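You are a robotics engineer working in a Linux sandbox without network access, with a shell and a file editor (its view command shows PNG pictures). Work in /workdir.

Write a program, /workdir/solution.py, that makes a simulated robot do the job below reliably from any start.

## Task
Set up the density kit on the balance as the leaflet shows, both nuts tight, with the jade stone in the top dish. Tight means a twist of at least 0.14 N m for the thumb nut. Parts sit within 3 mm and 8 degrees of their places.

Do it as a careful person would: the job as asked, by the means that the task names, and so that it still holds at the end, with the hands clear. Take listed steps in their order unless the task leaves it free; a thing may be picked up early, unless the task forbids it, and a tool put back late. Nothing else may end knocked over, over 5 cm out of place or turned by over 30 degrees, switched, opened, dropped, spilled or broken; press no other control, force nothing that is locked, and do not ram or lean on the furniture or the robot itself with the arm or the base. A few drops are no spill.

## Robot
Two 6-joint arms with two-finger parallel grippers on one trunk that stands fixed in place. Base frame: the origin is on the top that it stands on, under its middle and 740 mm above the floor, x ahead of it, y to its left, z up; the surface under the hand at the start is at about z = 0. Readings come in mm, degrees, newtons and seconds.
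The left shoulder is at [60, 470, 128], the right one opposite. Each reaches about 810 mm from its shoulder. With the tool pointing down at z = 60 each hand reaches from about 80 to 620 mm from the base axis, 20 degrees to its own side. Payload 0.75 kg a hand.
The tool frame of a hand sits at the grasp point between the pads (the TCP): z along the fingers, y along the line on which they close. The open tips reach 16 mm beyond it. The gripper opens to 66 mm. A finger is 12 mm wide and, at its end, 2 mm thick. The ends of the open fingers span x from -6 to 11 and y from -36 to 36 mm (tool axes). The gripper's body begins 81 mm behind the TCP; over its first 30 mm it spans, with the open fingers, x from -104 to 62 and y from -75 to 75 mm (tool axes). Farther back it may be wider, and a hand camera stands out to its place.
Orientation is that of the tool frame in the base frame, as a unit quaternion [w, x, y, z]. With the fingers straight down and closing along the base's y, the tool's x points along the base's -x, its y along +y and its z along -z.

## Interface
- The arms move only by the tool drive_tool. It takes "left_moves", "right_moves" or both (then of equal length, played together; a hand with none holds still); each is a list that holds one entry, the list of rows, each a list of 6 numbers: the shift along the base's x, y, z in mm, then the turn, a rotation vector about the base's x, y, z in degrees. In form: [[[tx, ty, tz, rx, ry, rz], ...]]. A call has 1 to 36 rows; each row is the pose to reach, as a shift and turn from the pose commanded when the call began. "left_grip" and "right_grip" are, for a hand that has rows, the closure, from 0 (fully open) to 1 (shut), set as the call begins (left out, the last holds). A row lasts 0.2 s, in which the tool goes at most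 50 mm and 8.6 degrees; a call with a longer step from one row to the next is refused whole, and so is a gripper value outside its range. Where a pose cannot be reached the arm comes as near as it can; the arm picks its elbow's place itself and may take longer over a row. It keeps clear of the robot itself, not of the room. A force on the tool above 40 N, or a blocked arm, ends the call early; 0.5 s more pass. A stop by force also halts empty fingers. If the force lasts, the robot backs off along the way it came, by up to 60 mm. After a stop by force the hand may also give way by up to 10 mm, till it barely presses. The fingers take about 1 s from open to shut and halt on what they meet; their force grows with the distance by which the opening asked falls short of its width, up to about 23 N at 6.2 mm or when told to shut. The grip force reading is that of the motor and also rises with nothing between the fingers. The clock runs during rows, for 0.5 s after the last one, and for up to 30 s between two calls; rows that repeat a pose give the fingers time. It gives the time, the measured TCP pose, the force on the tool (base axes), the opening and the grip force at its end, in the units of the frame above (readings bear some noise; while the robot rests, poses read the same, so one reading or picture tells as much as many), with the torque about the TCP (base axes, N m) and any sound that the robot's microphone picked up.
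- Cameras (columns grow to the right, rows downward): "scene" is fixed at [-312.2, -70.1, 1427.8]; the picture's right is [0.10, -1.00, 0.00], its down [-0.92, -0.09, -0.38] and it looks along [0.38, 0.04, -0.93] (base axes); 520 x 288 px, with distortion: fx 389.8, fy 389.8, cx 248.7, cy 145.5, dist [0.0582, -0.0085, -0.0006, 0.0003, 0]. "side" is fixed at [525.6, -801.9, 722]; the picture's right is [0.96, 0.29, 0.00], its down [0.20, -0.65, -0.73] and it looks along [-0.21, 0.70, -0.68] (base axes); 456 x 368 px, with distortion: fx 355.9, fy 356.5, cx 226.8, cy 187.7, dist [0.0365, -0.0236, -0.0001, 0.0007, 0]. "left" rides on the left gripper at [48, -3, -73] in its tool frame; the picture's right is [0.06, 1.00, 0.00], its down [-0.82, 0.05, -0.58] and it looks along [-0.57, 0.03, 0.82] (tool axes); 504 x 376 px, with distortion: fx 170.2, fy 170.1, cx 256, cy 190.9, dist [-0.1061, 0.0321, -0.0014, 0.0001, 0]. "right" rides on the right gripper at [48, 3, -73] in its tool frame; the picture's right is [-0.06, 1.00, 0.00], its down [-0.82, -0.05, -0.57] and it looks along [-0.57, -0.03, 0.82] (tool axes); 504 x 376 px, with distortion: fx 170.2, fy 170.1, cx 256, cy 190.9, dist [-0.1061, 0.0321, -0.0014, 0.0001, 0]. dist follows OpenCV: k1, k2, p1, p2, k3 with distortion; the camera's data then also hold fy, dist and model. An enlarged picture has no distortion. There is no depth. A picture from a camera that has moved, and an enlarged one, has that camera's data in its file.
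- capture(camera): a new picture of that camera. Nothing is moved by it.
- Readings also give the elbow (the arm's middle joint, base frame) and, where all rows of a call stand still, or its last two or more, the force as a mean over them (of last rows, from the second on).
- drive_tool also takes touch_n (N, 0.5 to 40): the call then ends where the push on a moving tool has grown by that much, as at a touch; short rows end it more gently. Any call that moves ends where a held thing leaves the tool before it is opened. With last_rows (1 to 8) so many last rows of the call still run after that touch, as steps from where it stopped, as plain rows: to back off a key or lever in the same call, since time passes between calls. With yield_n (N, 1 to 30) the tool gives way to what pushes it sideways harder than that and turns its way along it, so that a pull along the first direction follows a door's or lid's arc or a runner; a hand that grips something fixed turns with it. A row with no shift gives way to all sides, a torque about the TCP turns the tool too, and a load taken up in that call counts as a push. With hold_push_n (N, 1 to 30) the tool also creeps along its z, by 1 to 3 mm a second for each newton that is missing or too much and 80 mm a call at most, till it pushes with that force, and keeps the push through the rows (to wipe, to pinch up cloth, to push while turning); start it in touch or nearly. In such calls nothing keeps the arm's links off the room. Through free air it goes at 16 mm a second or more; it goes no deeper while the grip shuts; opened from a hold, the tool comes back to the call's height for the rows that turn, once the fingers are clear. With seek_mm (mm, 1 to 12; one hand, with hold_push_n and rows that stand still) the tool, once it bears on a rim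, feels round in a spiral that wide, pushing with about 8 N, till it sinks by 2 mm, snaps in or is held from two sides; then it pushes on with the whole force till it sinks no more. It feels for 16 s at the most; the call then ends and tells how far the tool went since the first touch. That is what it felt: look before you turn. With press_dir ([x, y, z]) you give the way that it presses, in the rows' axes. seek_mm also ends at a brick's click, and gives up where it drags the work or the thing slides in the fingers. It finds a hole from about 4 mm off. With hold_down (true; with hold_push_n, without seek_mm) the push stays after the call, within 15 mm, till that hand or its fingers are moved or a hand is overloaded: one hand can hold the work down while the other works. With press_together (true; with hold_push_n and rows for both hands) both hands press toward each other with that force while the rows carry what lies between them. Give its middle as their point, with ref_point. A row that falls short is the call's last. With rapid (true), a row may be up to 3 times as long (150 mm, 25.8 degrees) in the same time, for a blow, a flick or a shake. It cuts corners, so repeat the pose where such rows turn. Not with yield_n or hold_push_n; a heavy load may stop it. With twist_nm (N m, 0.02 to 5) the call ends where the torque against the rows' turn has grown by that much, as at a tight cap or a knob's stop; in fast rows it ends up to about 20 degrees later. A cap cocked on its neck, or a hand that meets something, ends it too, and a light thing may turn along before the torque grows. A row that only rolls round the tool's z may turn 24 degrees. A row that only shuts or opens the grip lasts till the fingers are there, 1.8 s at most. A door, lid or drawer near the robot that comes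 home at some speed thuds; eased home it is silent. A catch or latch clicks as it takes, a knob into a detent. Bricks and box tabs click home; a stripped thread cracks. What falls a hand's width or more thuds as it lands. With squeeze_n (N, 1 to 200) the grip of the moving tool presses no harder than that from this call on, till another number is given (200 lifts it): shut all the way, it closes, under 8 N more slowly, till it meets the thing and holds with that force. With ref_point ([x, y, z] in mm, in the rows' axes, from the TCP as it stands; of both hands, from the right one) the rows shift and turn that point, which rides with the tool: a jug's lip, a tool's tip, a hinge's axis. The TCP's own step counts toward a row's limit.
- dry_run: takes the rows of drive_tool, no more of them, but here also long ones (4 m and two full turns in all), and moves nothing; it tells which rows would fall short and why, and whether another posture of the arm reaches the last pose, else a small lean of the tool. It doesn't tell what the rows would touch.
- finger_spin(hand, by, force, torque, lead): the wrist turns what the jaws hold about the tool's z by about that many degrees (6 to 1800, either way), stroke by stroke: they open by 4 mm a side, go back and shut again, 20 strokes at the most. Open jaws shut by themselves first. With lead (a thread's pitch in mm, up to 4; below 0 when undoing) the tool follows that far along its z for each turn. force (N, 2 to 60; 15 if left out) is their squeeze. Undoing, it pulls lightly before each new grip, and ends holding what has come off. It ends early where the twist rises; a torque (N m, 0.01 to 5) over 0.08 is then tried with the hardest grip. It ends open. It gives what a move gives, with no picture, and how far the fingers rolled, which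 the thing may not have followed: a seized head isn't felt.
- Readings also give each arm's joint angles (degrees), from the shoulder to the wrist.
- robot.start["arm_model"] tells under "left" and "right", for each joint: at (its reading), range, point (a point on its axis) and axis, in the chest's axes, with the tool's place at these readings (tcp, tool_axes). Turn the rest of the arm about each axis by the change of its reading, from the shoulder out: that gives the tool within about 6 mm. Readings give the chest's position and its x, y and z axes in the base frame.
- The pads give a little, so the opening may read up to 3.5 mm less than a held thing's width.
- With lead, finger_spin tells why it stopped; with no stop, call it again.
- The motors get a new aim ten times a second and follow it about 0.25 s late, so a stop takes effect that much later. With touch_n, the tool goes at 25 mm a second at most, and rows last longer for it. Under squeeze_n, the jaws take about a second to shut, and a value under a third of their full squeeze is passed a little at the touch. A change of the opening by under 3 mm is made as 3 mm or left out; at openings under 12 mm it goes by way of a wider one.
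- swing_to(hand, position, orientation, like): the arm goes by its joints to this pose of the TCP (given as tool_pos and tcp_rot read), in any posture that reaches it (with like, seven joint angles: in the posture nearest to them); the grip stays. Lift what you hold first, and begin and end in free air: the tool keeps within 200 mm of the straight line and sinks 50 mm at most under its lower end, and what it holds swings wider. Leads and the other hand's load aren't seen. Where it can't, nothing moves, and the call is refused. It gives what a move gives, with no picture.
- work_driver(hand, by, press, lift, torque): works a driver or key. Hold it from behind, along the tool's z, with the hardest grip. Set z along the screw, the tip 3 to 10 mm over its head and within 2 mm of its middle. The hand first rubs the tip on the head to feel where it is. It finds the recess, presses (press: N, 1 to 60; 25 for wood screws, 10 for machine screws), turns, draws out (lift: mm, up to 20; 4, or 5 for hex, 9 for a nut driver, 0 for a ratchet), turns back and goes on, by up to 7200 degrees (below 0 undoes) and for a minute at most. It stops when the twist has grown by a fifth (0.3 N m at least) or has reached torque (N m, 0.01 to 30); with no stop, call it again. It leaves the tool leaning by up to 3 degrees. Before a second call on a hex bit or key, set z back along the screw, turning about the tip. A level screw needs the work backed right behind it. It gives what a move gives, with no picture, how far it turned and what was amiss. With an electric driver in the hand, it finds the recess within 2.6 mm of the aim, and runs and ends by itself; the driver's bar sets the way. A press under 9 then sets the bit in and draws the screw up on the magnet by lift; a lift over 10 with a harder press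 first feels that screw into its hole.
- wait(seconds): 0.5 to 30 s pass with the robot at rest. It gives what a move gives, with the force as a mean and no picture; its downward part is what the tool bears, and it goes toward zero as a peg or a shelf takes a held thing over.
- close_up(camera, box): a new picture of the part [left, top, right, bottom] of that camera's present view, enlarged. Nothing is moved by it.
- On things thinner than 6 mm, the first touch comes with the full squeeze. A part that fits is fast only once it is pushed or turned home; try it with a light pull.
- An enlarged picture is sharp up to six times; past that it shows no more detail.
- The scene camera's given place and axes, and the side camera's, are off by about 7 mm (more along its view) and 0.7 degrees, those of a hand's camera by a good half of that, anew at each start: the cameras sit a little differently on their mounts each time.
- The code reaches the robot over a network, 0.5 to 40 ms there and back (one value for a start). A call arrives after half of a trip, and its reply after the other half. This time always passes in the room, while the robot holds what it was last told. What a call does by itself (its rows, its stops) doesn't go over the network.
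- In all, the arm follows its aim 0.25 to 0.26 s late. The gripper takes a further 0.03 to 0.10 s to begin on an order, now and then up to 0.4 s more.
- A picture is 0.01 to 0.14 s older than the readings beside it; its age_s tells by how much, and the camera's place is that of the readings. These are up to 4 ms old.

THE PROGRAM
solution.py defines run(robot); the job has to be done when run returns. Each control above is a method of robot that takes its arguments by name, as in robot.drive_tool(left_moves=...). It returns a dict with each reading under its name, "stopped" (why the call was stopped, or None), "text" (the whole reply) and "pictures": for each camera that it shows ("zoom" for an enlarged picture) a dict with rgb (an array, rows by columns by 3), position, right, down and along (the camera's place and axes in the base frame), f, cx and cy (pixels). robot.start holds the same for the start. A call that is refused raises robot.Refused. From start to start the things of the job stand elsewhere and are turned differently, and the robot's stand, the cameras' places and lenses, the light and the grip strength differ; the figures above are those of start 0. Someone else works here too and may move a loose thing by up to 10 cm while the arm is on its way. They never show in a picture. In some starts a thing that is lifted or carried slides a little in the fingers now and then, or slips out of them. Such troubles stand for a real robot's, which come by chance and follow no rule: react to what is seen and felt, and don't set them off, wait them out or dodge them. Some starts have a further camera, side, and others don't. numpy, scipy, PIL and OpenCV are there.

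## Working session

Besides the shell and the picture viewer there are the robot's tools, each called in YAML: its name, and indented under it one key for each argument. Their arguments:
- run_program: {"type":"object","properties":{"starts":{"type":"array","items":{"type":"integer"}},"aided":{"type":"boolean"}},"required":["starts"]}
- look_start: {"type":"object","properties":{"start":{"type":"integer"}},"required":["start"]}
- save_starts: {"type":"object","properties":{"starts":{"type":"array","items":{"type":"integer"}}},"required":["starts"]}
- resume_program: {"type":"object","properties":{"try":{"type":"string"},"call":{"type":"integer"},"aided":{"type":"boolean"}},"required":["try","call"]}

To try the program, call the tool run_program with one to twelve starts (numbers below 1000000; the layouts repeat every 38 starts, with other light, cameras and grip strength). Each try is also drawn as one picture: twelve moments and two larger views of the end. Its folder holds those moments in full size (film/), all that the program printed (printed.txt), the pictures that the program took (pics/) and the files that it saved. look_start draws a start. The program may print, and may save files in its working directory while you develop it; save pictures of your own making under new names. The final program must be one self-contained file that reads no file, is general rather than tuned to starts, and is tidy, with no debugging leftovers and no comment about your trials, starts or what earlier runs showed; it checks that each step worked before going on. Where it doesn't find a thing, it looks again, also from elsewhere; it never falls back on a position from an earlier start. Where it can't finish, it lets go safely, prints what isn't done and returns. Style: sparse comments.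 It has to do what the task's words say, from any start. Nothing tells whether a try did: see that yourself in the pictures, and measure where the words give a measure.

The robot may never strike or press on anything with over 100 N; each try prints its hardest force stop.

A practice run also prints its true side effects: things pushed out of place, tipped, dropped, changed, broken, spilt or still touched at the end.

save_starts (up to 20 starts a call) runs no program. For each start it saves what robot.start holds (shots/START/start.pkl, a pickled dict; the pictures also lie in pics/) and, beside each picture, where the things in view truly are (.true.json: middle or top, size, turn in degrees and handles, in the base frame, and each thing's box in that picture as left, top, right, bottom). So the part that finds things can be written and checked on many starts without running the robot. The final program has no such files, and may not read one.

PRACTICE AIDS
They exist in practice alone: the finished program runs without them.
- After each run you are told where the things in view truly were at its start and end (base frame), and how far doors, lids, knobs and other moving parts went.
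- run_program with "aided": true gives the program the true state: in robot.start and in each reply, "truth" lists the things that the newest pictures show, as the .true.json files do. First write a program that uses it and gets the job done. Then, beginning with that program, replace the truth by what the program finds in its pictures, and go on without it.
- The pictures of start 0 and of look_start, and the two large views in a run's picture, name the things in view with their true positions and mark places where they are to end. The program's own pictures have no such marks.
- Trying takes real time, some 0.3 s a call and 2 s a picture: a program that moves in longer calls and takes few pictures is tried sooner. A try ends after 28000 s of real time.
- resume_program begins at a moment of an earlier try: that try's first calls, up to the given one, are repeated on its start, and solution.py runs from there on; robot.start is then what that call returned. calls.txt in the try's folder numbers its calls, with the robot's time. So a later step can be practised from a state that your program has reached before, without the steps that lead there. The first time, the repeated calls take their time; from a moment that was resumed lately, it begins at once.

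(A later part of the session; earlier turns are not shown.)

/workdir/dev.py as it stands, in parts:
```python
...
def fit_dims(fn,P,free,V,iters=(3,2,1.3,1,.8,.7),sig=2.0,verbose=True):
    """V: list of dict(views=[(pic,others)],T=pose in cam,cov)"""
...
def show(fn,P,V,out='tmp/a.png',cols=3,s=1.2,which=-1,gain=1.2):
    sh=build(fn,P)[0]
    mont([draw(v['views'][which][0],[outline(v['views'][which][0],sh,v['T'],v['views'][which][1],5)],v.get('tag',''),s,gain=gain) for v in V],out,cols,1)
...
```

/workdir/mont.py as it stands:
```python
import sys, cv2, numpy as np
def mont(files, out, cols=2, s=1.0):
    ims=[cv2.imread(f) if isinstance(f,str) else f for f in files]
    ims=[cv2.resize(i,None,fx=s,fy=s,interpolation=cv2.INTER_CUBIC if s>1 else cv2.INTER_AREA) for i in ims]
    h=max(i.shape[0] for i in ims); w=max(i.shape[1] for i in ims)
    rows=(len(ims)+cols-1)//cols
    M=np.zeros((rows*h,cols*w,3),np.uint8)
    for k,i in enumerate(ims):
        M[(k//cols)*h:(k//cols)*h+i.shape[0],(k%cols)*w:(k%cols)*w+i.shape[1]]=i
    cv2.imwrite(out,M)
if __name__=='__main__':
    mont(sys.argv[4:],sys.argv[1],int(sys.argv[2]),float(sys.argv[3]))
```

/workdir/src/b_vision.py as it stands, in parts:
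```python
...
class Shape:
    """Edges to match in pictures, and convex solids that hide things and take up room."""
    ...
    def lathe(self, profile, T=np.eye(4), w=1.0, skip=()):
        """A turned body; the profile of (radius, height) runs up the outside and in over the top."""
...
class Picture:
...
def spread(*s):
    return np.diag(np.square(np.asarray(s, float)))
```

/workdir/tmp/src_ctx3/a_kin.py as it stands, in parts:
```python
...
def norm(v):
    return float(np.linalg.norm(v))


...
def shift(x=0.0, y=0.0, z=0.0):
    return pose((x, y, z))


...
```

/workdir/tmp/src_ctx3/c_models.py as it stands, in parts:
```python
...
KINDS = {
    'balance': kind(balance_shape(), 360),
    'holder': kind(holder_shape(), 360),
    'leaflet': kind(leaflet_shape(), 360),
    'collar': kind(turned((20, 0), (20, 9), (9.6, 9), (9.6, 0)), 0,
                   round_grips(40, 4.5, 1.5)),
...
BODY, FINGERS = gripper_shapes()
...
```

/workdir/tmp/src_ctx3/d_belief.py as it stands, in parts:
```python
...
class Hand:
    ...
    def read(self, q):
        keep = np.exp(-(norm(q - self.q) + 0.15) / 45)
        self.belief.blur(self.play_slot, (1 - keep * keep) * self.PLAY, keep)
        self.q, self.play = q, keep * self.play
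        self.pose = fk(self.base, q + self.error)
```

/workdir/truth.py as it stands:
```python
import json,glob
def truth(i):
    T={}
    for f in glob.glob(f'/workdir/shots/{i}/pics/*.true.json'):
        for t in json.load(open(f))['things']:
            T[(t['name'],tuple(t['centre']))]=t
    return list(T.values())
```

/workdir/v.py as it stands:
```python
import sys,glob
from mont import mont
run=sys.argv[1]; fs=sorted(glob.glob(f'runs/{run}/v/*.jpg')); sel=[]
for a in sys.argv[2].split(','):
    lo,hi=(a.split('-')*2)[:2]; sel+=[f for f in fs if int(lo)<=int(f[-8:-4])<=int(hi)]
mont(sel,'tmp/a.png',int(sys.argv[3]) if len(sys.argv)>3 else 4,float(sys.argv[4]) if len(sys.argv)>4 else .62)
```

```bash
cd /workdir; for s in 0 12; do echo == $s; grep -v "    fit" runs/012_start$s/log.txt | grep -E "^ *[0-9]+ +[0-9]+ " | awk '/STEP 11/{f=1} f' | cut -c1-170 | head -42; done
```

```text
== 0
 122   308 === STEP 11 hanger
 122   309 pick right hanger tilt 20 q [ 16.  -4. 113.  -1.  51.   2.]
 128   328 settle> True [ 0.31 -0.58 -0.06 -0.11  0.17 -0.13]
 131   334 settle> True [-0.32  0.18 -1.03 -0.08 -0.01  0.16]
 131   334 close_on [ 0.59  0.27  0.88  0.02  0.02 -0.18]
 132   338 close_on> width 28.5
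 138   354 insert right hanger q [56.  8. 85.  1. 66. -4.]
 140   367 see_seat> (True, True) [  1.02   0.12 124.55   0.64   0.24   0.22] sd [0.35 0.24 0.62] F [5.8, 8.6, 5.3]
 141   370     CATCH UP hanger 0.54 -> 0.62 n139 [-1.07  0.1   2.48  0.04 -0.28  0.  ]
 141   370 see_seat> (True, True) [ -0.31   0.23 127.36   0.6    0.01   0.17] sd [0.42 0.2  0.99] F [5.8, 8.6, 5.3]
 143   378 see_seat> (True, True) [  1.27   0.82 107.11   0.38  -0.45  -0.01] sd [0.34 0.11 0.84] F [5.6, 7.2, 4.7]
 145   387 see_seat> (True, True) [ 1.   -1.23 96.7  -0.25  0.19 -0.04] sd [0.36 0.1  0.75] F [5.1, 7.5, 4.5]
 152   417     CATCH UP hanger 0.48 -> 0.63 n98 [-3.49 -0.23  1.03 -0.28  1.35 -0.01]
 152   417 see_seat> (True, True) [-0.54  1.67  4.93 -0.15  0.05 -0.47] sd [0.5  0.32 1.03] F [1.6, 3.1, 15.6]
 152   417 sink> 4.9
 154   429     CATCH UP frame 0.50 -> 0.57 n468 [-0.26  0.61  0.84  1.63  2.11  0.23]
 154   429 see_seat> (True, True) [ 0.59 -0.89  4.83 -0.47 -2.57 -0.06] sd [0.43 0.3  0.86] F [0.6, 2.3, 11.7]
 156   440     CATCH UP frame 0.43 -> 0.56 n419 [ 0.19 -0.21 -1.14 -1.26 -0.22 -0.14]
 156   440 see_seat> (True, True) [ 7.99  0.64 13.61  0.81 -2.16  0.03] sd [0.42 0.26 0.78] F [4.6, 4.2, 17.1]
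 158   450 see_seat> (False, True) [ 4.72 -0.55 12.45 -0.08 -2.01 -0.22] sd [1.45 0.27 0.79] F [2.6, 3.1, 16.2]
 160   461 see_seat> (True, True) [ 5.42  1.76  6.56 -0.32 -4.74 -0.31] sd [0.39 0.26 0.73] F [2.6, 3.4, 14.2]
 162   473 see_seat> (True, True) [-1.43  1.21  5.49 -0.01 -0.65  0.25] sd [0.39 0.26 0.78] F [3.2, 3.7, 14.1]
 164   486 see_seat> (True, True) [-0.89  1.13  5.44 -0.11 -0.79  0.15] sd [0.39 0.25 0.73] F [2.2, 4.2, 14.3]
 166   499 see_seat> (True, True) [-1.09  0.63  5.32 -0.26 -0.66  0.16] sd [0.39 0.26 0.7 ] F [3.5, 4.0, 14.5]
 168   511 see_seat> (True, True) [-0.38  0.18  5.36 -0.48 -1.03  0.08] sd [0.39 0.26 0.67] F [3.1, 4.1, 14.8]
 170   522 see_seat> (None, True) [ 3.6  -1.09 12.75  0.05 -1.93 -0.06] sd [1.42 0.25 0.62] F [3.7, 4.5, 16.6]
 172   532     CATCH UP frame 0.50 -> 0.58 n444 [ 0.03 -0.03  0.92  0.9   0.41  0.3 ]
 172   532     CATCH UP hanger 0.23 -> 0.58 n50 [12.26 -0.37  1.01 -0.22 -6.89 -0.07]
 172   532 see_seat> (True, True) [10.83 -0.63  6.7  -1.14 -8.95 -0.39] sd [0.58 0.28 1.69] F [2.8, 4.1, 15.3]
 174   544 see_seat> (True, True) [-6.39 -0.52  4.71  0.56  0.06 -0.09] sd [0.56 0.28 1.6 ] F [5.4, 6.9, 4.6]
 176   555 see_seat> (True, True) [-3.97  0.09  5.32  0.23 -0.31 -0.06] sd [0.53 0.27 1.45] F [5.4, 6.5, 5.3]
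 178   567 see_seat> (True, True) [-3.17  0.07  5.65  0.08 -0.47 -0.16] sd [0.51 0.27 1.34] F [5.5, 7.7, 5.0]
 180   578 see_seat> (True, True) [-0.72 -0.05  6.01 -0.65 -0.68 -0.31] sd [0.5  0.27 1.28] F [5.5, 6.7, 5.0]
 182   589 see_seat> (True, True) [-1.07  0.08  5.87 -0.4  -0.37 -0.11] sd [0.5  0.27 1.23] F [3.5, 7.0, 5.7]
 184   606     CATCH UP frame 0.40 -> 0.62 n295 [ 0.78 -0.72 -1.79 -1.3  -2.88 -0.08]
 184   606 see_seat> (True, True) [  2.11  -0.52 123.4   -0.56   3.96  -0.12] sd [0.38 0.18 0.76] F [-3.0, -3.8, -3.5]
 185   609     CATCH UP hanger 0.58 -> 0.63 n167 [-0.42 -0.18  2.38 -0.1  -0.86 -0.01]
 185   609 see_seat> (True, True) [  1.5   -1.02 125.67  -0.61   2.84  -0.19] sd [0.32 0.13 0.9 ] F [-3.0, -3.8, -3.5]
 187   620 see_seat> (True, True) [  2.03  -3.17 107.21  -0.36  -0.06   0.16] sd [0.3  0.11 0.85] F [6.0, 9.6, 6.3]
 189   631 see_seat> (True, True) [  2.71  -4.09 105.45   0.3   -0.97  -0.42] sd [0.26 0.11 0.74] F [5.7, 6.7, 10.4]
 191   642 see_seat> (True, True) [ 1.32 -0.21 96.69 -0.42 -0.11 -0.05] sd [0.28 0.1  0.67] F [4.9, 7.6, 3.9]
 198   672 see_seat> (True, True) [ 2.1   0.75  6.28 -0.58 -1.45 -0.29] sd [0.38 0.25 0.83] F [2.5, 3.1, 17.3]
== 12
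 140   345 === STEP 11 hanger
 140   345 pick right hanger tilt 30 q [ 16.  -6. 118.   6.  39. -12.]
 146   365 settle> True [-0.72  0.45 -0.02 -0.13 -0.08 -0.  ]
 149   371 settle> True [-0.43  0.64 -0.97  0.08  0.09  0.36]
 149   371 close_on [ 0.6   0.72  0.77 -0.28  0.05 -0.26]
 150   375 close_on> width 28.4
 156   392 insert right hanger q [56. 13. 81.  2. 56. -4.]
 158   406 see_seat> (True, True) [  3.41   1.87 124.82   0.55   0.     0.01] sd [0.44 0.27 0.71] F [4.8, 7.5, 4.9]
 159   409     CATCH UP hanger 0.58 -> 0.66 n152 [-1.04  0.13  2.3   0.03 -0.24  0.01]
 159   409 see_seat> (True, True) [  2.01   1.8  128.01   0.66   0.08  -0.17] sd [0.49 0.2  0.94] F [4.8, 7.5, 4.9]
 161   417 see_seat> (True, True) [  0.95   0.32 106.67  -0.05   0.16   0.03] sd [0.4  0.11 0.79] F [4.9, 8.4, 4.2]
 163   426 see_seat> (True, True) [-1.11 -0.2  96.79 -0.02  0.04  0.22] sd [0.43 0.11 0.73] F [4.0, 6.7, 3.2]
 170   452     CATCH UP hanger 0.48 -> 0.57 n171 [-3.46  0.1   0.12  0.09  1.73 -0.  ]
 170   452 see_seat> (True, True) [-1.62  0.46  3.81 -0.35 -0.52 -0.13] sd [0.49 0.32 0.83] F [0.7, 2.1, 11.5]
 170   452 sink> 3.8
 172   463 see_seat> (True, True) [ 9.43 -3.36 10.89 -0.09 -3.32 -0.04] sd [0.47 0.32 0.8 ] F [3.8, 4.2, 14.9]
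 174   475 see_seat> (True, True) [ 0.24  1.44  3.85 -0.34 -1.03 -0.2 ] sd [0.41 0.3  0.67] F [2.8, 4.3, 12.3]
 176   486 see_seat> (True, True) [-0.45 -0.17  3.95 -0.52 -1.18  0.05] sd [0.38 0.29 0.61] F [1.3, 2.4, 9.1]
 178   498 see_seat> (True, True) [-0.09 -0.56  4.14 -0.58 -1.36  0.1 ] sd [0.36 0.29 0.57] F [0.4, 2.2, 8.8]
 180   510 see_seat> (True, True) [ 0.38  0.16  4.07 -0.19 -1.65  0.21] sd [0.36 0.28 0.55] F [1.5, 2.2, 10.9]
 182   521 see_seat> (True, True) [ 1.16  0.85  4.01 -0.39 -1.48  0.05] sd [0.35 0.29 0.54] F [3.0, 3.6, 12.5]
 184   534 see_seat> (True, True) [ 0.4  -0.3   4.05 -0.29 -1.87  0.13] sd [0.35 0.29 0.52] F [3.5, 3.9, 14.0]
 186   546 see_seat> (True, True) [ 2.98 -1.64 10.37  0.41 -2.85  0.05] sd [0.33 0.26 0.47] F [3.7, 4.0, 14.6]
 188   557     CATCH UP hanger 0.49 -> 0.58 n154 [ 6.61 -0.59  0.16 -0.38 -2.93 -0.02]
 188   558 see_seat> (True, True) [ 4.31 -0.13  4.26 -0.54 -4.07  0.03] sd [0.44 0.28 0.8 ] F [0.4, 2.3, 10.1]
 190   569 see_seat> (True, True) [-3.74 -0.57  3.76  0.17 -0.52  0.27] sd [0.41 0.27 0.71] F [3.4, 5.8, 12.7]
 192   581     CATCH UP frame 0.61 -> 0.66 n433 [-0.44  0.02 -0.01 -0.8  -1.23  0.3 ]
 192   582 see_seat> (True, True) [-2.34  1.43  4.02 -0.1   0.23 -0.26] sd [0.38 0.27 0.63] F [2.5, 4.4, 12.8]
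 194   595 see_seat> (True, True) [-1.29  0.87  3.9  -0.17 -0.87  0.25] sd [0.38 0.27 0.61] F [2.8, 4.9, 13.0]
 196   609 see_seat> (True, True) [-2.18 -1.    3.83 -0.53 -1.22 -0.08] sd [0.37 0.27 0.56] F [3.0, 3.5, 12.4]
 198   621 see_seat> (True, True) [-2.06 -0.54  3.98 -0.37 -1.43  0.13] sd [0.36 0.28 0.55] F [1.6, 0.7, 8.1]
 200   633     CATCH UP hanger 0.47 -> 0.62 n98 [ 6.44 -0.33  0.11 -0.26 -3.05 -0.05]
 200   633 see_seat> (True, True) [ 6.4  -0.82  4.49 -0.7  -4.08 -0.03] sd [0.49 0.3  1.02] F [2.0, 4.6, 13.5]
 202   649 see_seat> (True, True) [  4.43  -2.21 118.16  -0.8   -3.2    0.07] sd [0.74 0.57 1.07] F [-4.7, -8.5, -10.4]
 203   652 see_seat> (True, True) [  3.93  -2.2  118.67  -0.8   -3.29   0.06] sd [0.75 0.64 0.95] F [-4.7, -8.5, -10.4]
 205   662 see_seat> (True, True) [ -3.31   3.51 108.65  -0.73  -0.97   1.01] sd [0.31 0.13 0.71] F [-6.3, -9.9, -7.5]
 207   677 see_seat> (True, True) [-2.57  3.7  98.02  0.09 -0.13  0.06] sd [0.32 0.11 0.63] F [6.9, 10.8, 7.5]
 214   715 see_seat> (True, True) [ 5.95 -0.61 20.13 -0.3  -2.74 -0.14] sd [0.76 0.95 1.02] F [3.8, 4.2, 18.7]
 214   715 sink> 20.1
 216   728 see_seat> (True, True) [ 0.38  0.98 20.91 -0.06 -0.69 -0.09] sd [0.53 0.43 0.91] F [5.7, 8.3, 4.2]
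 218   740 see_seat> (True, True) [ 0.47  1.71 20.87 -0.22 -0.81  0.15] sd [0.52 0.43 0.84] F [5.2, 8.1, 5.0]
 220   753 see_seat> (True, True) [-2.12  0.22 20.8  -0.16 -0.86  0.16] sd [0.54 0.46 0.81] F [5.8, 8.4, 4.8]
```

```bash
cd /workdir; python3 v.py 012_start12 158,163,170,176,178,194 3 .8
```

```text
(no output)
```

View /workdir/tmp/a.png

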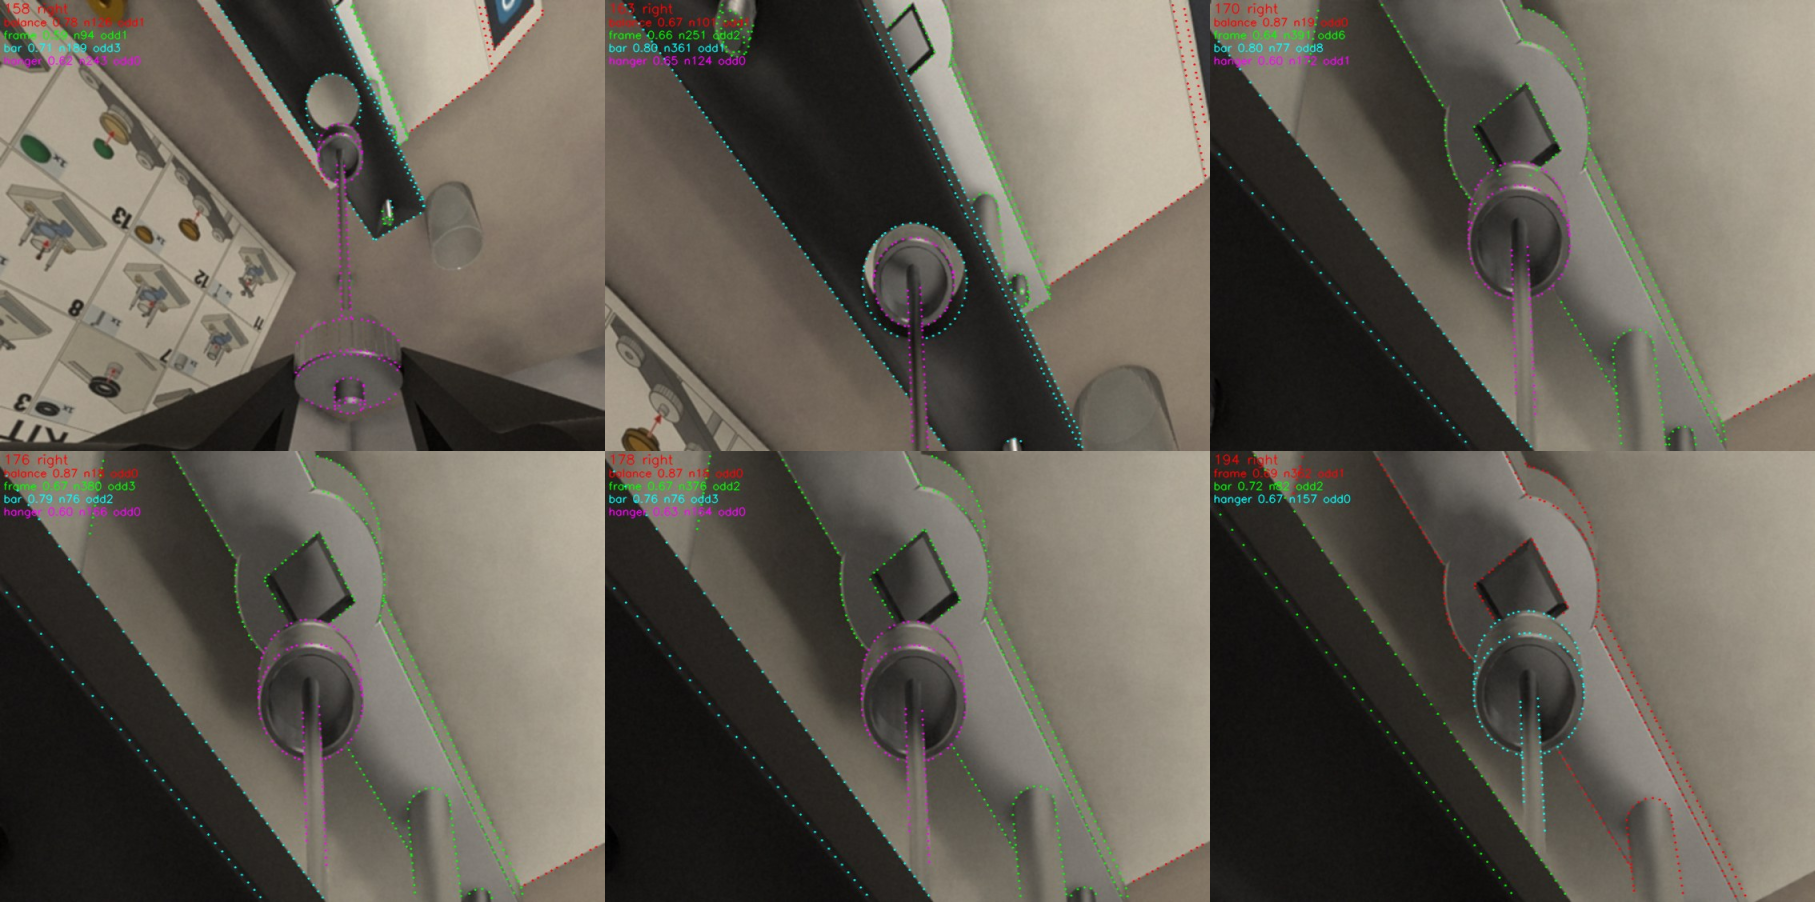

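```bash
cd /workdir; cat dev.py | head -80; sed -n 1,65p m_parts.py | cut -c1-260 | grep -n -i -A8 hanger | head -30; python3 -c "
from truth import truth
import json
t=truth(0)
for x in (t.values() if isinstance(t,dict) else t): print(x['name'],x['size'],x['foot_top_z'])"; ls runs/012_start12/pics | head -5
```

```text
import pickle,glob,sys,os,time
for _f in ['a_kin','b_vision']: exec(open(f'/workdir/src/{_f}.py').read())
from mont import mont
np.set_printoptions(precision=2,suppress=True,linewidth=190)
def shots(run): return [e for e in pickle.load(open(f'/workdir/runs/{run}/log.pkl','rb'))['log'] if e['kind']=='shot']
def draw(pic,os_,txt='',s=2,crop=None,gain=1.0):
    im=cv2.resize(cv2.cvtColor(pic.rgb,cv2.COLOR_RGB2BGR),None,fx=s,fy=s,interpolation=cv2.INTER_CUBIC)
    if gain!=1: im=np.clip(im*float(gain),0,255).astype(np.uint8)
    for k,o in enumerate(os_):
        for u in o.u: cv2.circle(im,tuple(int(round(a)) for a in ((u+.5)*s-.5)*8),6,[(0,0,255),(0,255,0),(255,255,0),(255,0,255),(0,255,255)][k%5],-1,cv2.LINE_AA,3)
    cv2.putText(im,str(txt),(4,16),0,0.55,(0,255,255),1,cv2.LINE_AA)
    return im
def ray(pic,u):
    K=np.array([[pic.f[0],0,pic.c[0]],[0,pic.f[1],pic.c[1]],[0,0,1]])
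    v=cv2.undistortPointsIter(np.array(u,float).reshape(-1,1,2),K,pic.dist,None,None,(3,100,1e-8)).reshape(-1,2)
    return np.c_[v,np.ones(len(v))]
MOUNT={'left':None}
def finger_shape(s=1):
    # rough finger, inner face at y=0, outward is +y*s
    F=Shape()
    F.hull([(x,s*y,z) for x,y,z in [(-7,-1,17),(7,-1,17),(-7,4,17),(7,4,17),(-16,-1,-75),(16,-1,-75),(-16,45,-50),(24,45,-50),(-16,45,-85),(24,45,-85)]],w=0)
    return F
FS={1:finger_shape(1),-1:finger_shape(-1)}
def toolpose(e): return from_quat(e['r'][e['h']+'_tool_pos'],e['r'][e['h']+'_tcp_rot'])
def fingers_cam(e,pic):
    Tc=inv(pic.given)@toolpose(e); w=e['r'][e['h']+'_grip_width']
    return [(FS[s],Tc@shift(y=s*w/2)) for s in(1,-1)]
def arm_cov(e,Tobj,sp=6,sr=3):
    A=adjoint(inv(Tobj)@toolpose(e)); return A@spread(sp,sp,sp,sr,sr,sr)@A.T
class Rec(Shape):
    counts=None;log=None
    def count(s,l):
        if Rec.counts is not None: return Rec.counts.pop(0)
        n=Shape.count(s,l); Rec.log.append(n); return n
def build(fn,P,counts=None):
    Rec.counts=None if counts is None else list(counts); Rec.log=[]
    s=fn(SimpleNamespace(**P),Rec); return s,Rec.log
def fit_dims(fn,P,free,V,iters=(3,2,1.3,1,.8,.7),sig=2.0,verbose=True):
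    """V: list of dict(views=[(pic,others)],T=pose in cam,cov)"""
    P=dict(P); P0=dict(P)
    for s in iters:
        sh,cn=build(fn,P); alt=[build(fn,{**P,k:P[k]+0.02},cn)[0] for k in free]
        n=len(free); N=n+6*len(V); rows=[]; info=np.zeros((N,N)); mean=np.zeros(N)
        info[:n,:n]=np.eye(n)/sig**2; mean[:n]=[P0[k]-P[k] for k in free]
        for i,v in enumerate(V):
            T=v['T']; v.setdefault('T0',T); sl=slice(n+6*i,n+6*i+6)
            info[sl,sl]=np.linalg.inv(v['cov']); mean[sl]=untwist(inv(T)@v['T0'])
            for pic,oth in v['views']:
                o=outline(pic,sh,T,oth,3)
                if len(o.w)<3: continue
                J=np.zeros((len(o.w),N)); J[:,sl]=pixel_rates(pic,T,o); eye=inv(T)[:3,3]
                for k,a in enumerate(alt): J[:,k]=((pic.project(apply(T,a.edges(eye)[o.index,:3]))-o.u)*o.n).sum(1)/0.02
                rows.append((J,*edges_near(pic,o,np.ceil(2.2*s+1)),o.w/(1+np.bincount(o.edge)[o.edge]/25)))
        J,at,sure,w=(np.concatenate(c) for c in zip(*rows))
        x,H,tot,tg=solve_edges(J,at,sure,w,info,mean,[s,s,.8*s,.8*s])
        for k,key in enumerate(free): P[key]+=x[k]
        for i,v in enumerate(V): v['T']=v['T']@twist(x[n+6*i:n+6*i+6])
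    sd=np.sqrt(np.diag(np.linalg.inv(H+info)))
    ww=tot/(tot+.25)
    if verbose: print(' '.join(f'{k}={P[k]:.2f}({sd[i]:.2f})' for i,k in enumerate(free)),'rms %.2f match %.2f'%(np.sqrt((ww*(tg-J@x)**2).sum()/ww.sum()),ww.mean()))
    return P
def show(fn,P,V,out='tmp/a.png',cols=3,s=1.2,which=-1,gain=1.2):
    sh=build(fn,P)[0]
    mont([draw(v['views'][which][0],[outline(v['views'][which][0],sh,v['T'],v['views'][which][1],5)],v.get('tag',''),s,gain=gain) for v in V],out,cols,1)
def start_views(S,ids,fn,P,Tw,zoom=True,sp=6,sr=3,extra=()):
    sh=build(fn,P)[0]; V=[]
    for i in ids:
        e=S[i]; pic=Picture(e['pic']); oth=fingers_cam(e,pic); T0=inv(pic.given)@Tw; cov=arm_cov(e,Tw,sp,sr)
        views=[(pic,oth)]
        if zoom and i+1<len(S) and S[i+1]['box'] is not None: views.append((Picture(S[i+1]['pic']),oth))
        f=fit([(pic,np.eye(4),oth)],[(sh,np.eye(4))]+list(extra),T0,cov,8)
        print(i,'%.2f'%f.score,end='; ')
        V.append(dict(views=views,T=f.T,cov=cov,tag=i,e=e))
    print(); return V
density balance [200.0, 184.0, 64.0] [0.0, 64.0]
dust collar [40.0, 40.0, 9.0] [0.0, 9.0]
weighing frame [184.0, 28.0, 151.0] [0.0, 151.0]
counterweight [24.0, 24.0, 12.0] [0.0, 12.0]
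counterweight [24.0, 24.0, 12.0] [0.0, 12.0]
beaker bridge [62.0, 124.0, 55.0] [0.0, 55.0]
small beaker [52.0, 52.0, 70.0] [0.0, 70.0]
thermometer post [11.0, 34.0, 78.0] [-1.0, 11.0]
thermometer [10.0, 10.0, 84.0] [60.0, 144.0]
cross bar [128.0, 32.0, 10.0] [0.0, 10.0]
basket hanger [30.0, 30.0, 119.0] [26.0, 145.0]
weighing dish [34.0, 34.0, 17.0] [0.0, 17.0]
jade stone [21.0, 21.0, 14.0] [0.0, 14.0]
thumb nut [22.0, 22.0, 13.0] [0.0, 13.0]
thumb nut [22.0, 22.0, 13.0] [0.0, 13.0]
parts holder [170.0, 60.0, 128.0] [0.0, 128.0]
000_left.json
000_left.png
000_right.json
000_right.png
000_scene.json
```

```bash
cd /workdir; ls runs/012_start12/pics | sed -n '150,160p'; ls runs/012_start12/m | sed -n '40,60p' | tr '\n' ' '; python3 v.py 012_start12 143-155 3 .8; grep -n "hanger\|dish" m_parts.py | cut -c1-250
```

```text
142_zoom.png
145_zoom.json
145_zoom.png
146_zoom.json
146_zoom.png
148_zoom.json
148_zoom.png
150_zoom.json
150_zoom.png
153_zoom.json
153_zoom.png
0156.pkl 0158.pkl 0159.pkl 0161.pkl 0163.pkl 0170.pkl 0172.pkl 0174.pkl 0176.pkl 0178.pkl 0180.pkl 0182.pkl 0184.pkl 0186.pkl 0188.pkl 0190.pkl 0192.pkl 0194.pkl 0196.pkl 0198.pkl 0200.pkl 9:def dish(p,Shape):
43:PS=dict(cw=dict(c=.5,r=4,c2=1),nut=dict(hr=7,hz=4,c=.6,r=3),dish=dict(fr=9,fz=7,z0=9,c0=1,c=.6,r=14,c2=1.2,fl=12),
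48:PS['cw'].update(c=.5,r=3.9,c2=1.1); PS['nut'].update(hr=7.4,hz=3.7,c=.6,r=2.7); PS['dish'].update(fr=9.6,z0=8.5,c0=1.2,c=.6,r=14,c2=1.4)
53:  J=dict(cw=([18,20],pose([133,-179,0])),nut=([28,30],pose([264,-330,0])),dish=([32,34],pose([444,-377,0])),frame=([52,54,56,58,60,62],pose([439,178,0])@rz(-98)),
```

View /workdir/tmp/a.png

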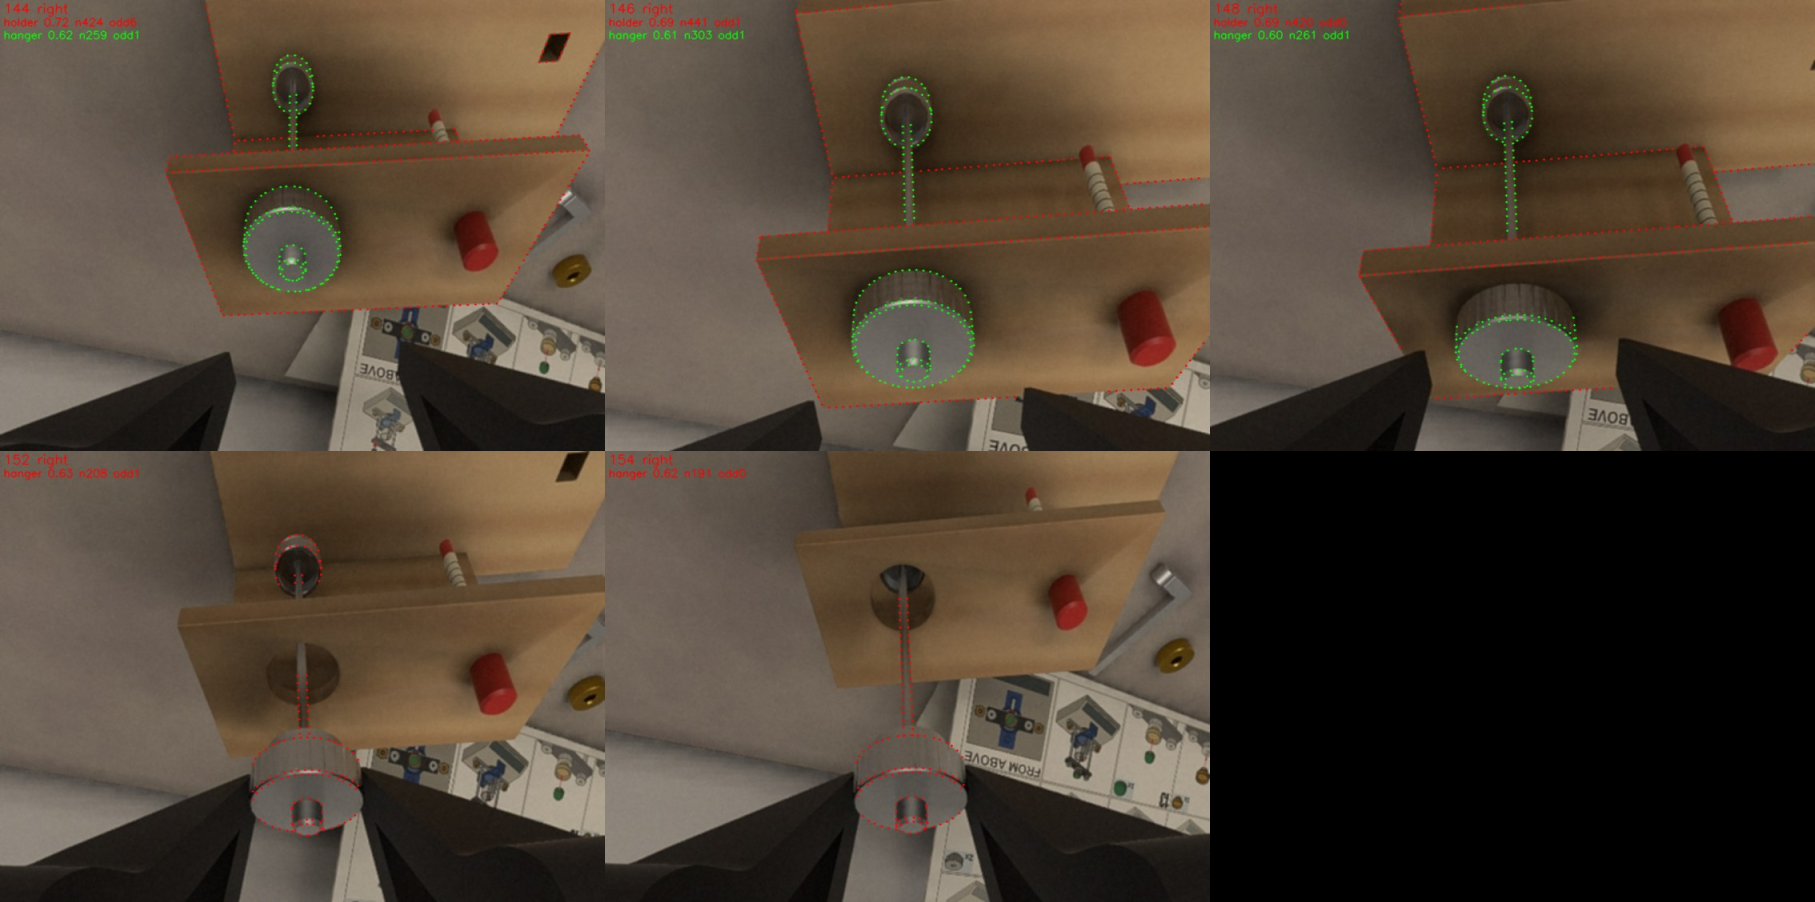

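```bash
cd /workdir; cat > recs.py <<'E'
"""Pictures of a dev run with the fits made in them."""
import json,glob,pickle,os,numpy as np,cv2
_ix={}
def index(run):
    if run not in _ix:
        _ix[run]=[(f,json.load(open(f))) for f in sorted(glob.glob(f'/workdir/runs/{run}/pics/*.json'),key=lambda f:int(os.path.basename(f).split('_')[0])) if 'true' not in f]
    return _ix[run]
def load(run,n,Picture):
    st=pickle.load(open(f'/workdir/runs/{run}/m/{n:04d}.pkl','rb')); c=st['cam']
    fs=[(abs(int(os.path.basename(f).split('_')[0])-n),f,j) for f,j in index(run) if abs(j['f']-c['f'])+abs(j['cx']-c['cx'])+abs(j['cy']-c['cy'])<.3]
    fs=[(np.linalg.norm(np.array(j['position'])-st['C'][:3,3])//40,d,f,j) for d,f,j in fs]
    _,_,f,j=min(fs,key=lambda x:x[:3]); d=dict(j); d['rgb']=cv2.imread(f[:-5]+'.png')[:,:,::-1]
    st['pic']=Picture(d); st['file']=f; return st
E
cat runs/012_start12/pics/145_zoom.json | tr -d ' \n' | cut -c1-500; echo
cat > m_hang.py <<'E'
from dev import *
exec(open('src/c_models.py').read())
import recs
def hanger(p,Shape):
    s=Shape()
    s.lathe([(15,102),(15,p.hz-p.hc),(15-p.hc,p.hz),(p.pr,p.hz),(p.pr,119-p.pc),(p.pr-p.pc,119),(0,119)])
    s.lathe([(p.gr,p.gz),(p.gr,102)],skip=(1,))
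    s.lathe([(p.br-p.bc,p.b0),(p.br,p.b0+p.bc),(p.br,p.bh),(p.bi,p.bh),(p.bi,2)],skip=(4,))
    s.lathe([(p.rr,2),(p.rr,94),(0,94)],skip=(0,1))
    return s
P=dict(hz=112.2,hc=.7,pr=4,pc=.8,gr=10.5,gz=94,br=8.8,bc=.6,b0=0,bh=7,bi=7.6,rr=1.4)
V=[]
for run,ns in (('012_start12',(144,146,148,152,154,156,158,159,161)),('012_start0',(126,128,130,134,136,138,140,141,143))):
    for n in ns:
        try: st=recs.load(run,n,Picture)
        except Exception as e: print(run,n,e); continue
        r=[r for r in st['recs'] if r['name']=='hanger']
        if not r: continue
        oth=[(KINDS[a].shape,T) for a,T in st['things'] if a in('holder','bar','frame')]+[(FINGERS[k],T@shift(y=k*w/2)) for s,T,w in st['hands'] for k in(-1,1)]
        V.append(dict(views=[(st['pic'],oth)],T=r[-1]['T'],cov=spread(3,3,3,2,2,.1),tag=n)); print(n,os.path.basename(st['file']),end='; ')
P=fit_dims(hanger,P,'hz hc pr pc gr gz br bc b0 bh bi rr'.split(),V)
show(hanger,P,[V[i] for i in (1,3,5,6,7,8)],s=1.2,gain=1.5)
E
python3 m_hang.py
```

```text
{"position":[350.9,83.0,297.9],"right":[0.9931,0.0812,-0.0854],"down":[0.1175,-0.6277,0.7695],"along":[0.0089,-0.7742,-0.6329],"f":245.0,"cx":287.1,"cy":299.4,"age_s":0.02}

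144 169_zoom.json; 146 171_zoom.json; 148 173_zoom.json; 152 178_zoom.json; 154 180_zoom.json; 156 182_zoom.json; 158 185_zoom.json; 159 186_zoom.json; 161 188_zoom.json; 126 148_zoom.json; 128 150_zoom.json; 130 152_zoom.json; 134 157_zoom.json; 136 159_zoom.json; 138 161_zoom.json; 140 164_zoom.json; 141 165_zoom.json; 143 167_zoom.json; hz=111.95(0.04) hc=0.49(0.02) pr=3.97(0.02) pc=1.06(0.03) gr=11.07(0.17) gz=95.26(0.23) br=9.10(0.03) bc=-0.01(0.04) b0=-0.77(0.53) bh=5.78(0.49) bi=7.50(0.03) rr=1.51(0.02) rms 0.36 match 0.64
```

View /workdir/tmp/a.png

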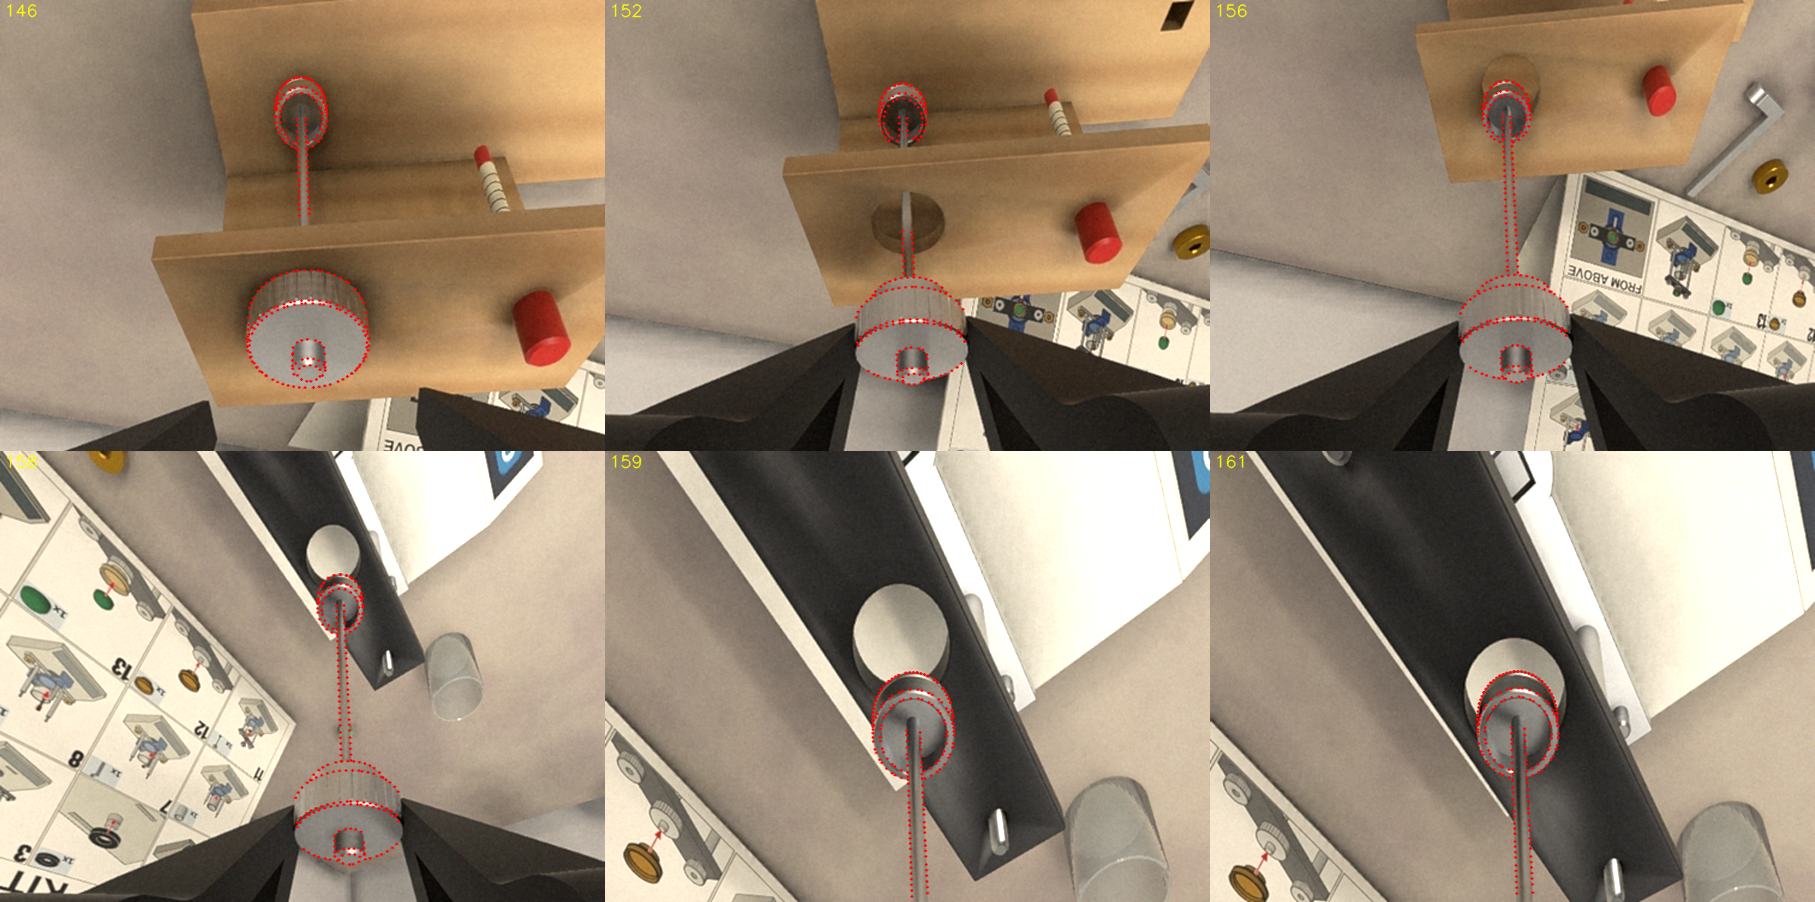

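```bash
cd /workdir; L(){ grep -v "    fit" runs/012_start$1/log.txt | grep -E "^ *[0-9]+ +[0-9]+ " | awk "/STEP $2 /{f=1} f" | cut -c1-150 | sed 's/see_seat> (True, True)/ss/' | head -$3; }; echo == 1; L 1 8 30; echo == 2; L 2 7 30
```

```text
== 1
 145   423 === STEP 8 bar
 145   424 pick left bar tilt 10 q [-19. -25. 159.   6.  36. -26.]
 150   438 settle> True [-0.45  0.1  -0.55  0.3   0.5  -0.09]
 158   460 settle> False [-2.73  0.85  6.26  0.23  0.05  0.22]
 158   460 close_on [ 1.55  0.91 -6.63 -0.26  0.05 -0.18]
 159   463 close_on> width 30.8
 161   469 insert left bar q [-70.  23.  62.  -3.  86.  21.]
 163   484 ss [-1.97 -1.23 50.97 -0.26  0.45  0.42] sd [0.54 0.53 0.67] F [-3.4, 10.4, -4.9]
 164   486 ss [-1.83 -1.33 51.01 -0.25  0.37  0.47] sd [0.62 0.58 0.54] F [-3.4, 10.4, -4.9]
 166   493 ss [-1.68  1.2  36.57 -0.04  0.43  0.39] sd [0.66 0.6  0.55] F [4.5, -12.9, 5.3]
 168   501 ss [-1.2  -0.06 29.02 -0.07  0.06 -0.06] sd [0.69 0.62 0.54] F [3.5, -12.1, 5.2]
 170   509 ss [-0.45  0.75 29.56  0.28  0.04  0.15] sd [0.74 0.65 0.49] F [4.1, -12.1, 3.9]
 172   516 ss [ 0.84 -0.43 28.93  0.18 -0.12  0.17] sd [0.76 0.62 0.47] F [4.2, -12.8, 4.6]
 174   523 ss [-0.37  0.17 29.19  0.24 -0.23  0.07] sd [0.81 0.65 0.46] F [4.9, -12.7, 4.0]
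 176   529 ss [ 0.17  0.36 29.32  0.28 -0.04  0.2 ] sd [0.84 0.66 0.46] F [4.7, -12.4, 5.2]
 178   537 ss [ 0.59 -0.6  29.33  0.35 -0.   -0.14] sd [0.87 0.69 0.44] F [4.3, -11.7, 4.7]
 180   544 ss [ 0.1  -0.43 28.96 -0.    0.14 -0.13] sd [0.9  0.7  0.44] F [4.9, -11.5, 4.9]
 182   551 ss [ 0.51  0.6  28.65  0.08 -0.22 -0.08] sd [0.92 0.68 0.45] F [4.3, -12.6, 4.8]
 184   558 ss [-0.85 -1.06 29.14 -0.02  0.02  0.02] sd [0.95 0.73 0.44] F [4.3, -12.6, 4.2]
 186   565 ss [ 0.72  1.25 29.16  0.15 -0.05  0.01] sd [0.96 0.69 0.45] F [4.5, -12.8, 4.4]
 188   572 ss [ 1.61 -0.73 29.56  0.1  -0.08  0.08] sd [0.95 0.66 0.45] F [3.9, -12.6, 4.7]
 190   579 ss [-0.04  1.88 29.14  0.15  0.08  0.15] sd [0.98 0.67 0.44] F [4.5, -11.8, 5.1]
 192   586 ss [ 0.22 -1.42 28.36  0.27  0.07 -0.14] sd [0.99 0.72 0.46] F [3.6, -13.3, 4.4]
 194   594 ss [-0.85  0.78 28.55  0.29 -0.   -0.21] sd [1.02 0.72 0.45] F [4.6, -11.5, 4.6]
 196   600     CATCH UP frame 0.79 -> 0.83 n42 [-0.09 -0.03 -0.02 -0.09  0.15 -0.15]
 196   601 ss [ 0.55  1.35 28.81 -0.08 -0.21  0.44] sd [2.7  1.47 0.6 ] F [3.9, -12.0, 5.1]
 198   607 ss [ 2.3   0.14 29.65  0.29  0.25 -0.06] sd [2.09 1.15 0.61] F [4.0, -12.5, 4.6]
 200   614 ss [ 0.9   0.36 55.59  0.63  0.2   0.2 ] sd [1.99 1.12 0.7 ] F [-3.5, 11.2, -7.7]
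 201   616 ss [ 1.04  0.28 55.64  0.65  0.21  0.19] sd [1.82 1.   0.64] F [-3.5, 11.2, -7.7]
 203   623 ss [-0.42 -0.52 39.43  0.51 -0.03  0.3 ] sd [1.62 0.93 0.69] F [4.2, -12.2, 5.2]
== 2
 157   401 === STEP 7 thermometer
 157   401 pick right thermometer tilt 20 q [ 29. -14. 123.  -4.  51.  11.]
 163   420 settle> True [-1.52  0.48  0.5  -0.15  0.08  0.03]
 166   427 settle> True [ 0.08  0.07  0.54 -0.07  0.01  0.01]
 166   427 close_on [-0.29  0.06 -0.47  0.06  0.04 -0.03]
 167   430 close_on> width 8.5
 171   443 insert right thermometer q [58. 11. 89.  3. 60. -9.]
 173   451 ss [-1.8   1.86 89.49 -1.24 -0.38 -0.59] sd [0.47 0.21 0.65] F [-4.0, -6.5, -3.8]
 174   453 ss [-1.9   2.33 89.33 -1.57 -0.4  -0.91] sd [0.28 0.14 0.53] F [-4.0, -6.5, -3.8]
 176   459 ss [-0.86  1.88 75.52 -0.23 -0.11 -0.43] sd [0.26 0.11 0.52] F [0.5, 1.8, 2.9]
 178   466 ss [ 0.91  3.15 67.83 -0.31 -0.75  0.32] sd [0.27 0.11 0.51] F [5.6, 8.8, 5.2]
 180   474 ss [ 4.74  1.09 67.17  0.01 -3.93  0.02] sd [0.25 0.11 0.5 ] F [5.0, 7.3, 4.0]
 182   482 ss [-3.09  1.05 64.13  0.23 -0.12 -0.06] sd [0.76 0.11 0.53] F [4.3, 7.2, 4.4]
 188   505     CATCH UP thermometer 0.71 -> 0.78 n126 [-3.66  0.34 -1.35  0.2   2.92  0.02]
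 188   505 ss [-5.05 -1.33 -2.46  0.34  2.7   0.16] sd [0.78 0.11 1.56] F [3.9, 7.2, 3.5]
 188   505 sink> -2.5
 192   517 CHECKPOINT 3 call 192
 192   517 END clock 261.1 cpu 23
```

```bash
cd /workdir; cat an_calls.py; python3 - <<'E'
import pickle,glob,re,collections
c=collections.Counter()
for f in sorted(glob.glob('runs/01[12]_start*/calls.pkl')):
    L=pickle.load(open(f,'rb'))
    for n,name,k,r in L:
        t=r.get('text','')
        for l in t.split('\n'):
            if re.search('short|near as|reach|body|posture',l) and 'clock' not in l:
                key=re.sub(r'[-\d.]+','#',l)[:260]
                if c[key]<1: print(f[5:16],n,l[:420])
                c[key]+=1
print(sum(c.values()))
E
```

```text
import pickle,sys,numpy as np
np.set_printoptions(precision=1,suppress=True,linewidth=200)
L=pickle.load(open(f'runs/{sys.argv[1]}/calls.pkl','rb')); a,b=int(sys.argv[2]),int(sys.argv[3])
for n,name,k,r in L:
    if a<=n<=b and name=='drive_tool':
        side='left' if 'left_moves' in k else 'right'; m=np.array(k[side+'_moves'][0])
        extra=[l[:260] for l in r['text'].split('\n') if not l.startswith(('left_','right_','clock','chest','truth')) and 'allow a turn' not in l]
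        print(n,side[0],len(m),m[-1].round(0),{x:y for x,y in k.items() if 'moves' not in x},'t %.1f'%r['clock'],'p',np.array(r[side+'_tool_pos']),'q',np.array(r[side+'_joint angles'])[[0,1,3,4,5,6]],extra)
011_start19 115 left hand out of reach, approached as far as the arm can: row 3 (row 3: the arm would meet the robot's body; short by 4.0 mm and 0.0 degrees)
011_start19 117 left hand out of reach, approached as far as the arm can: row 6 (row 6: joint 6 at its end (1 is at the shoulder); short by 1.0 mm and 7.0 degrees)
8
```

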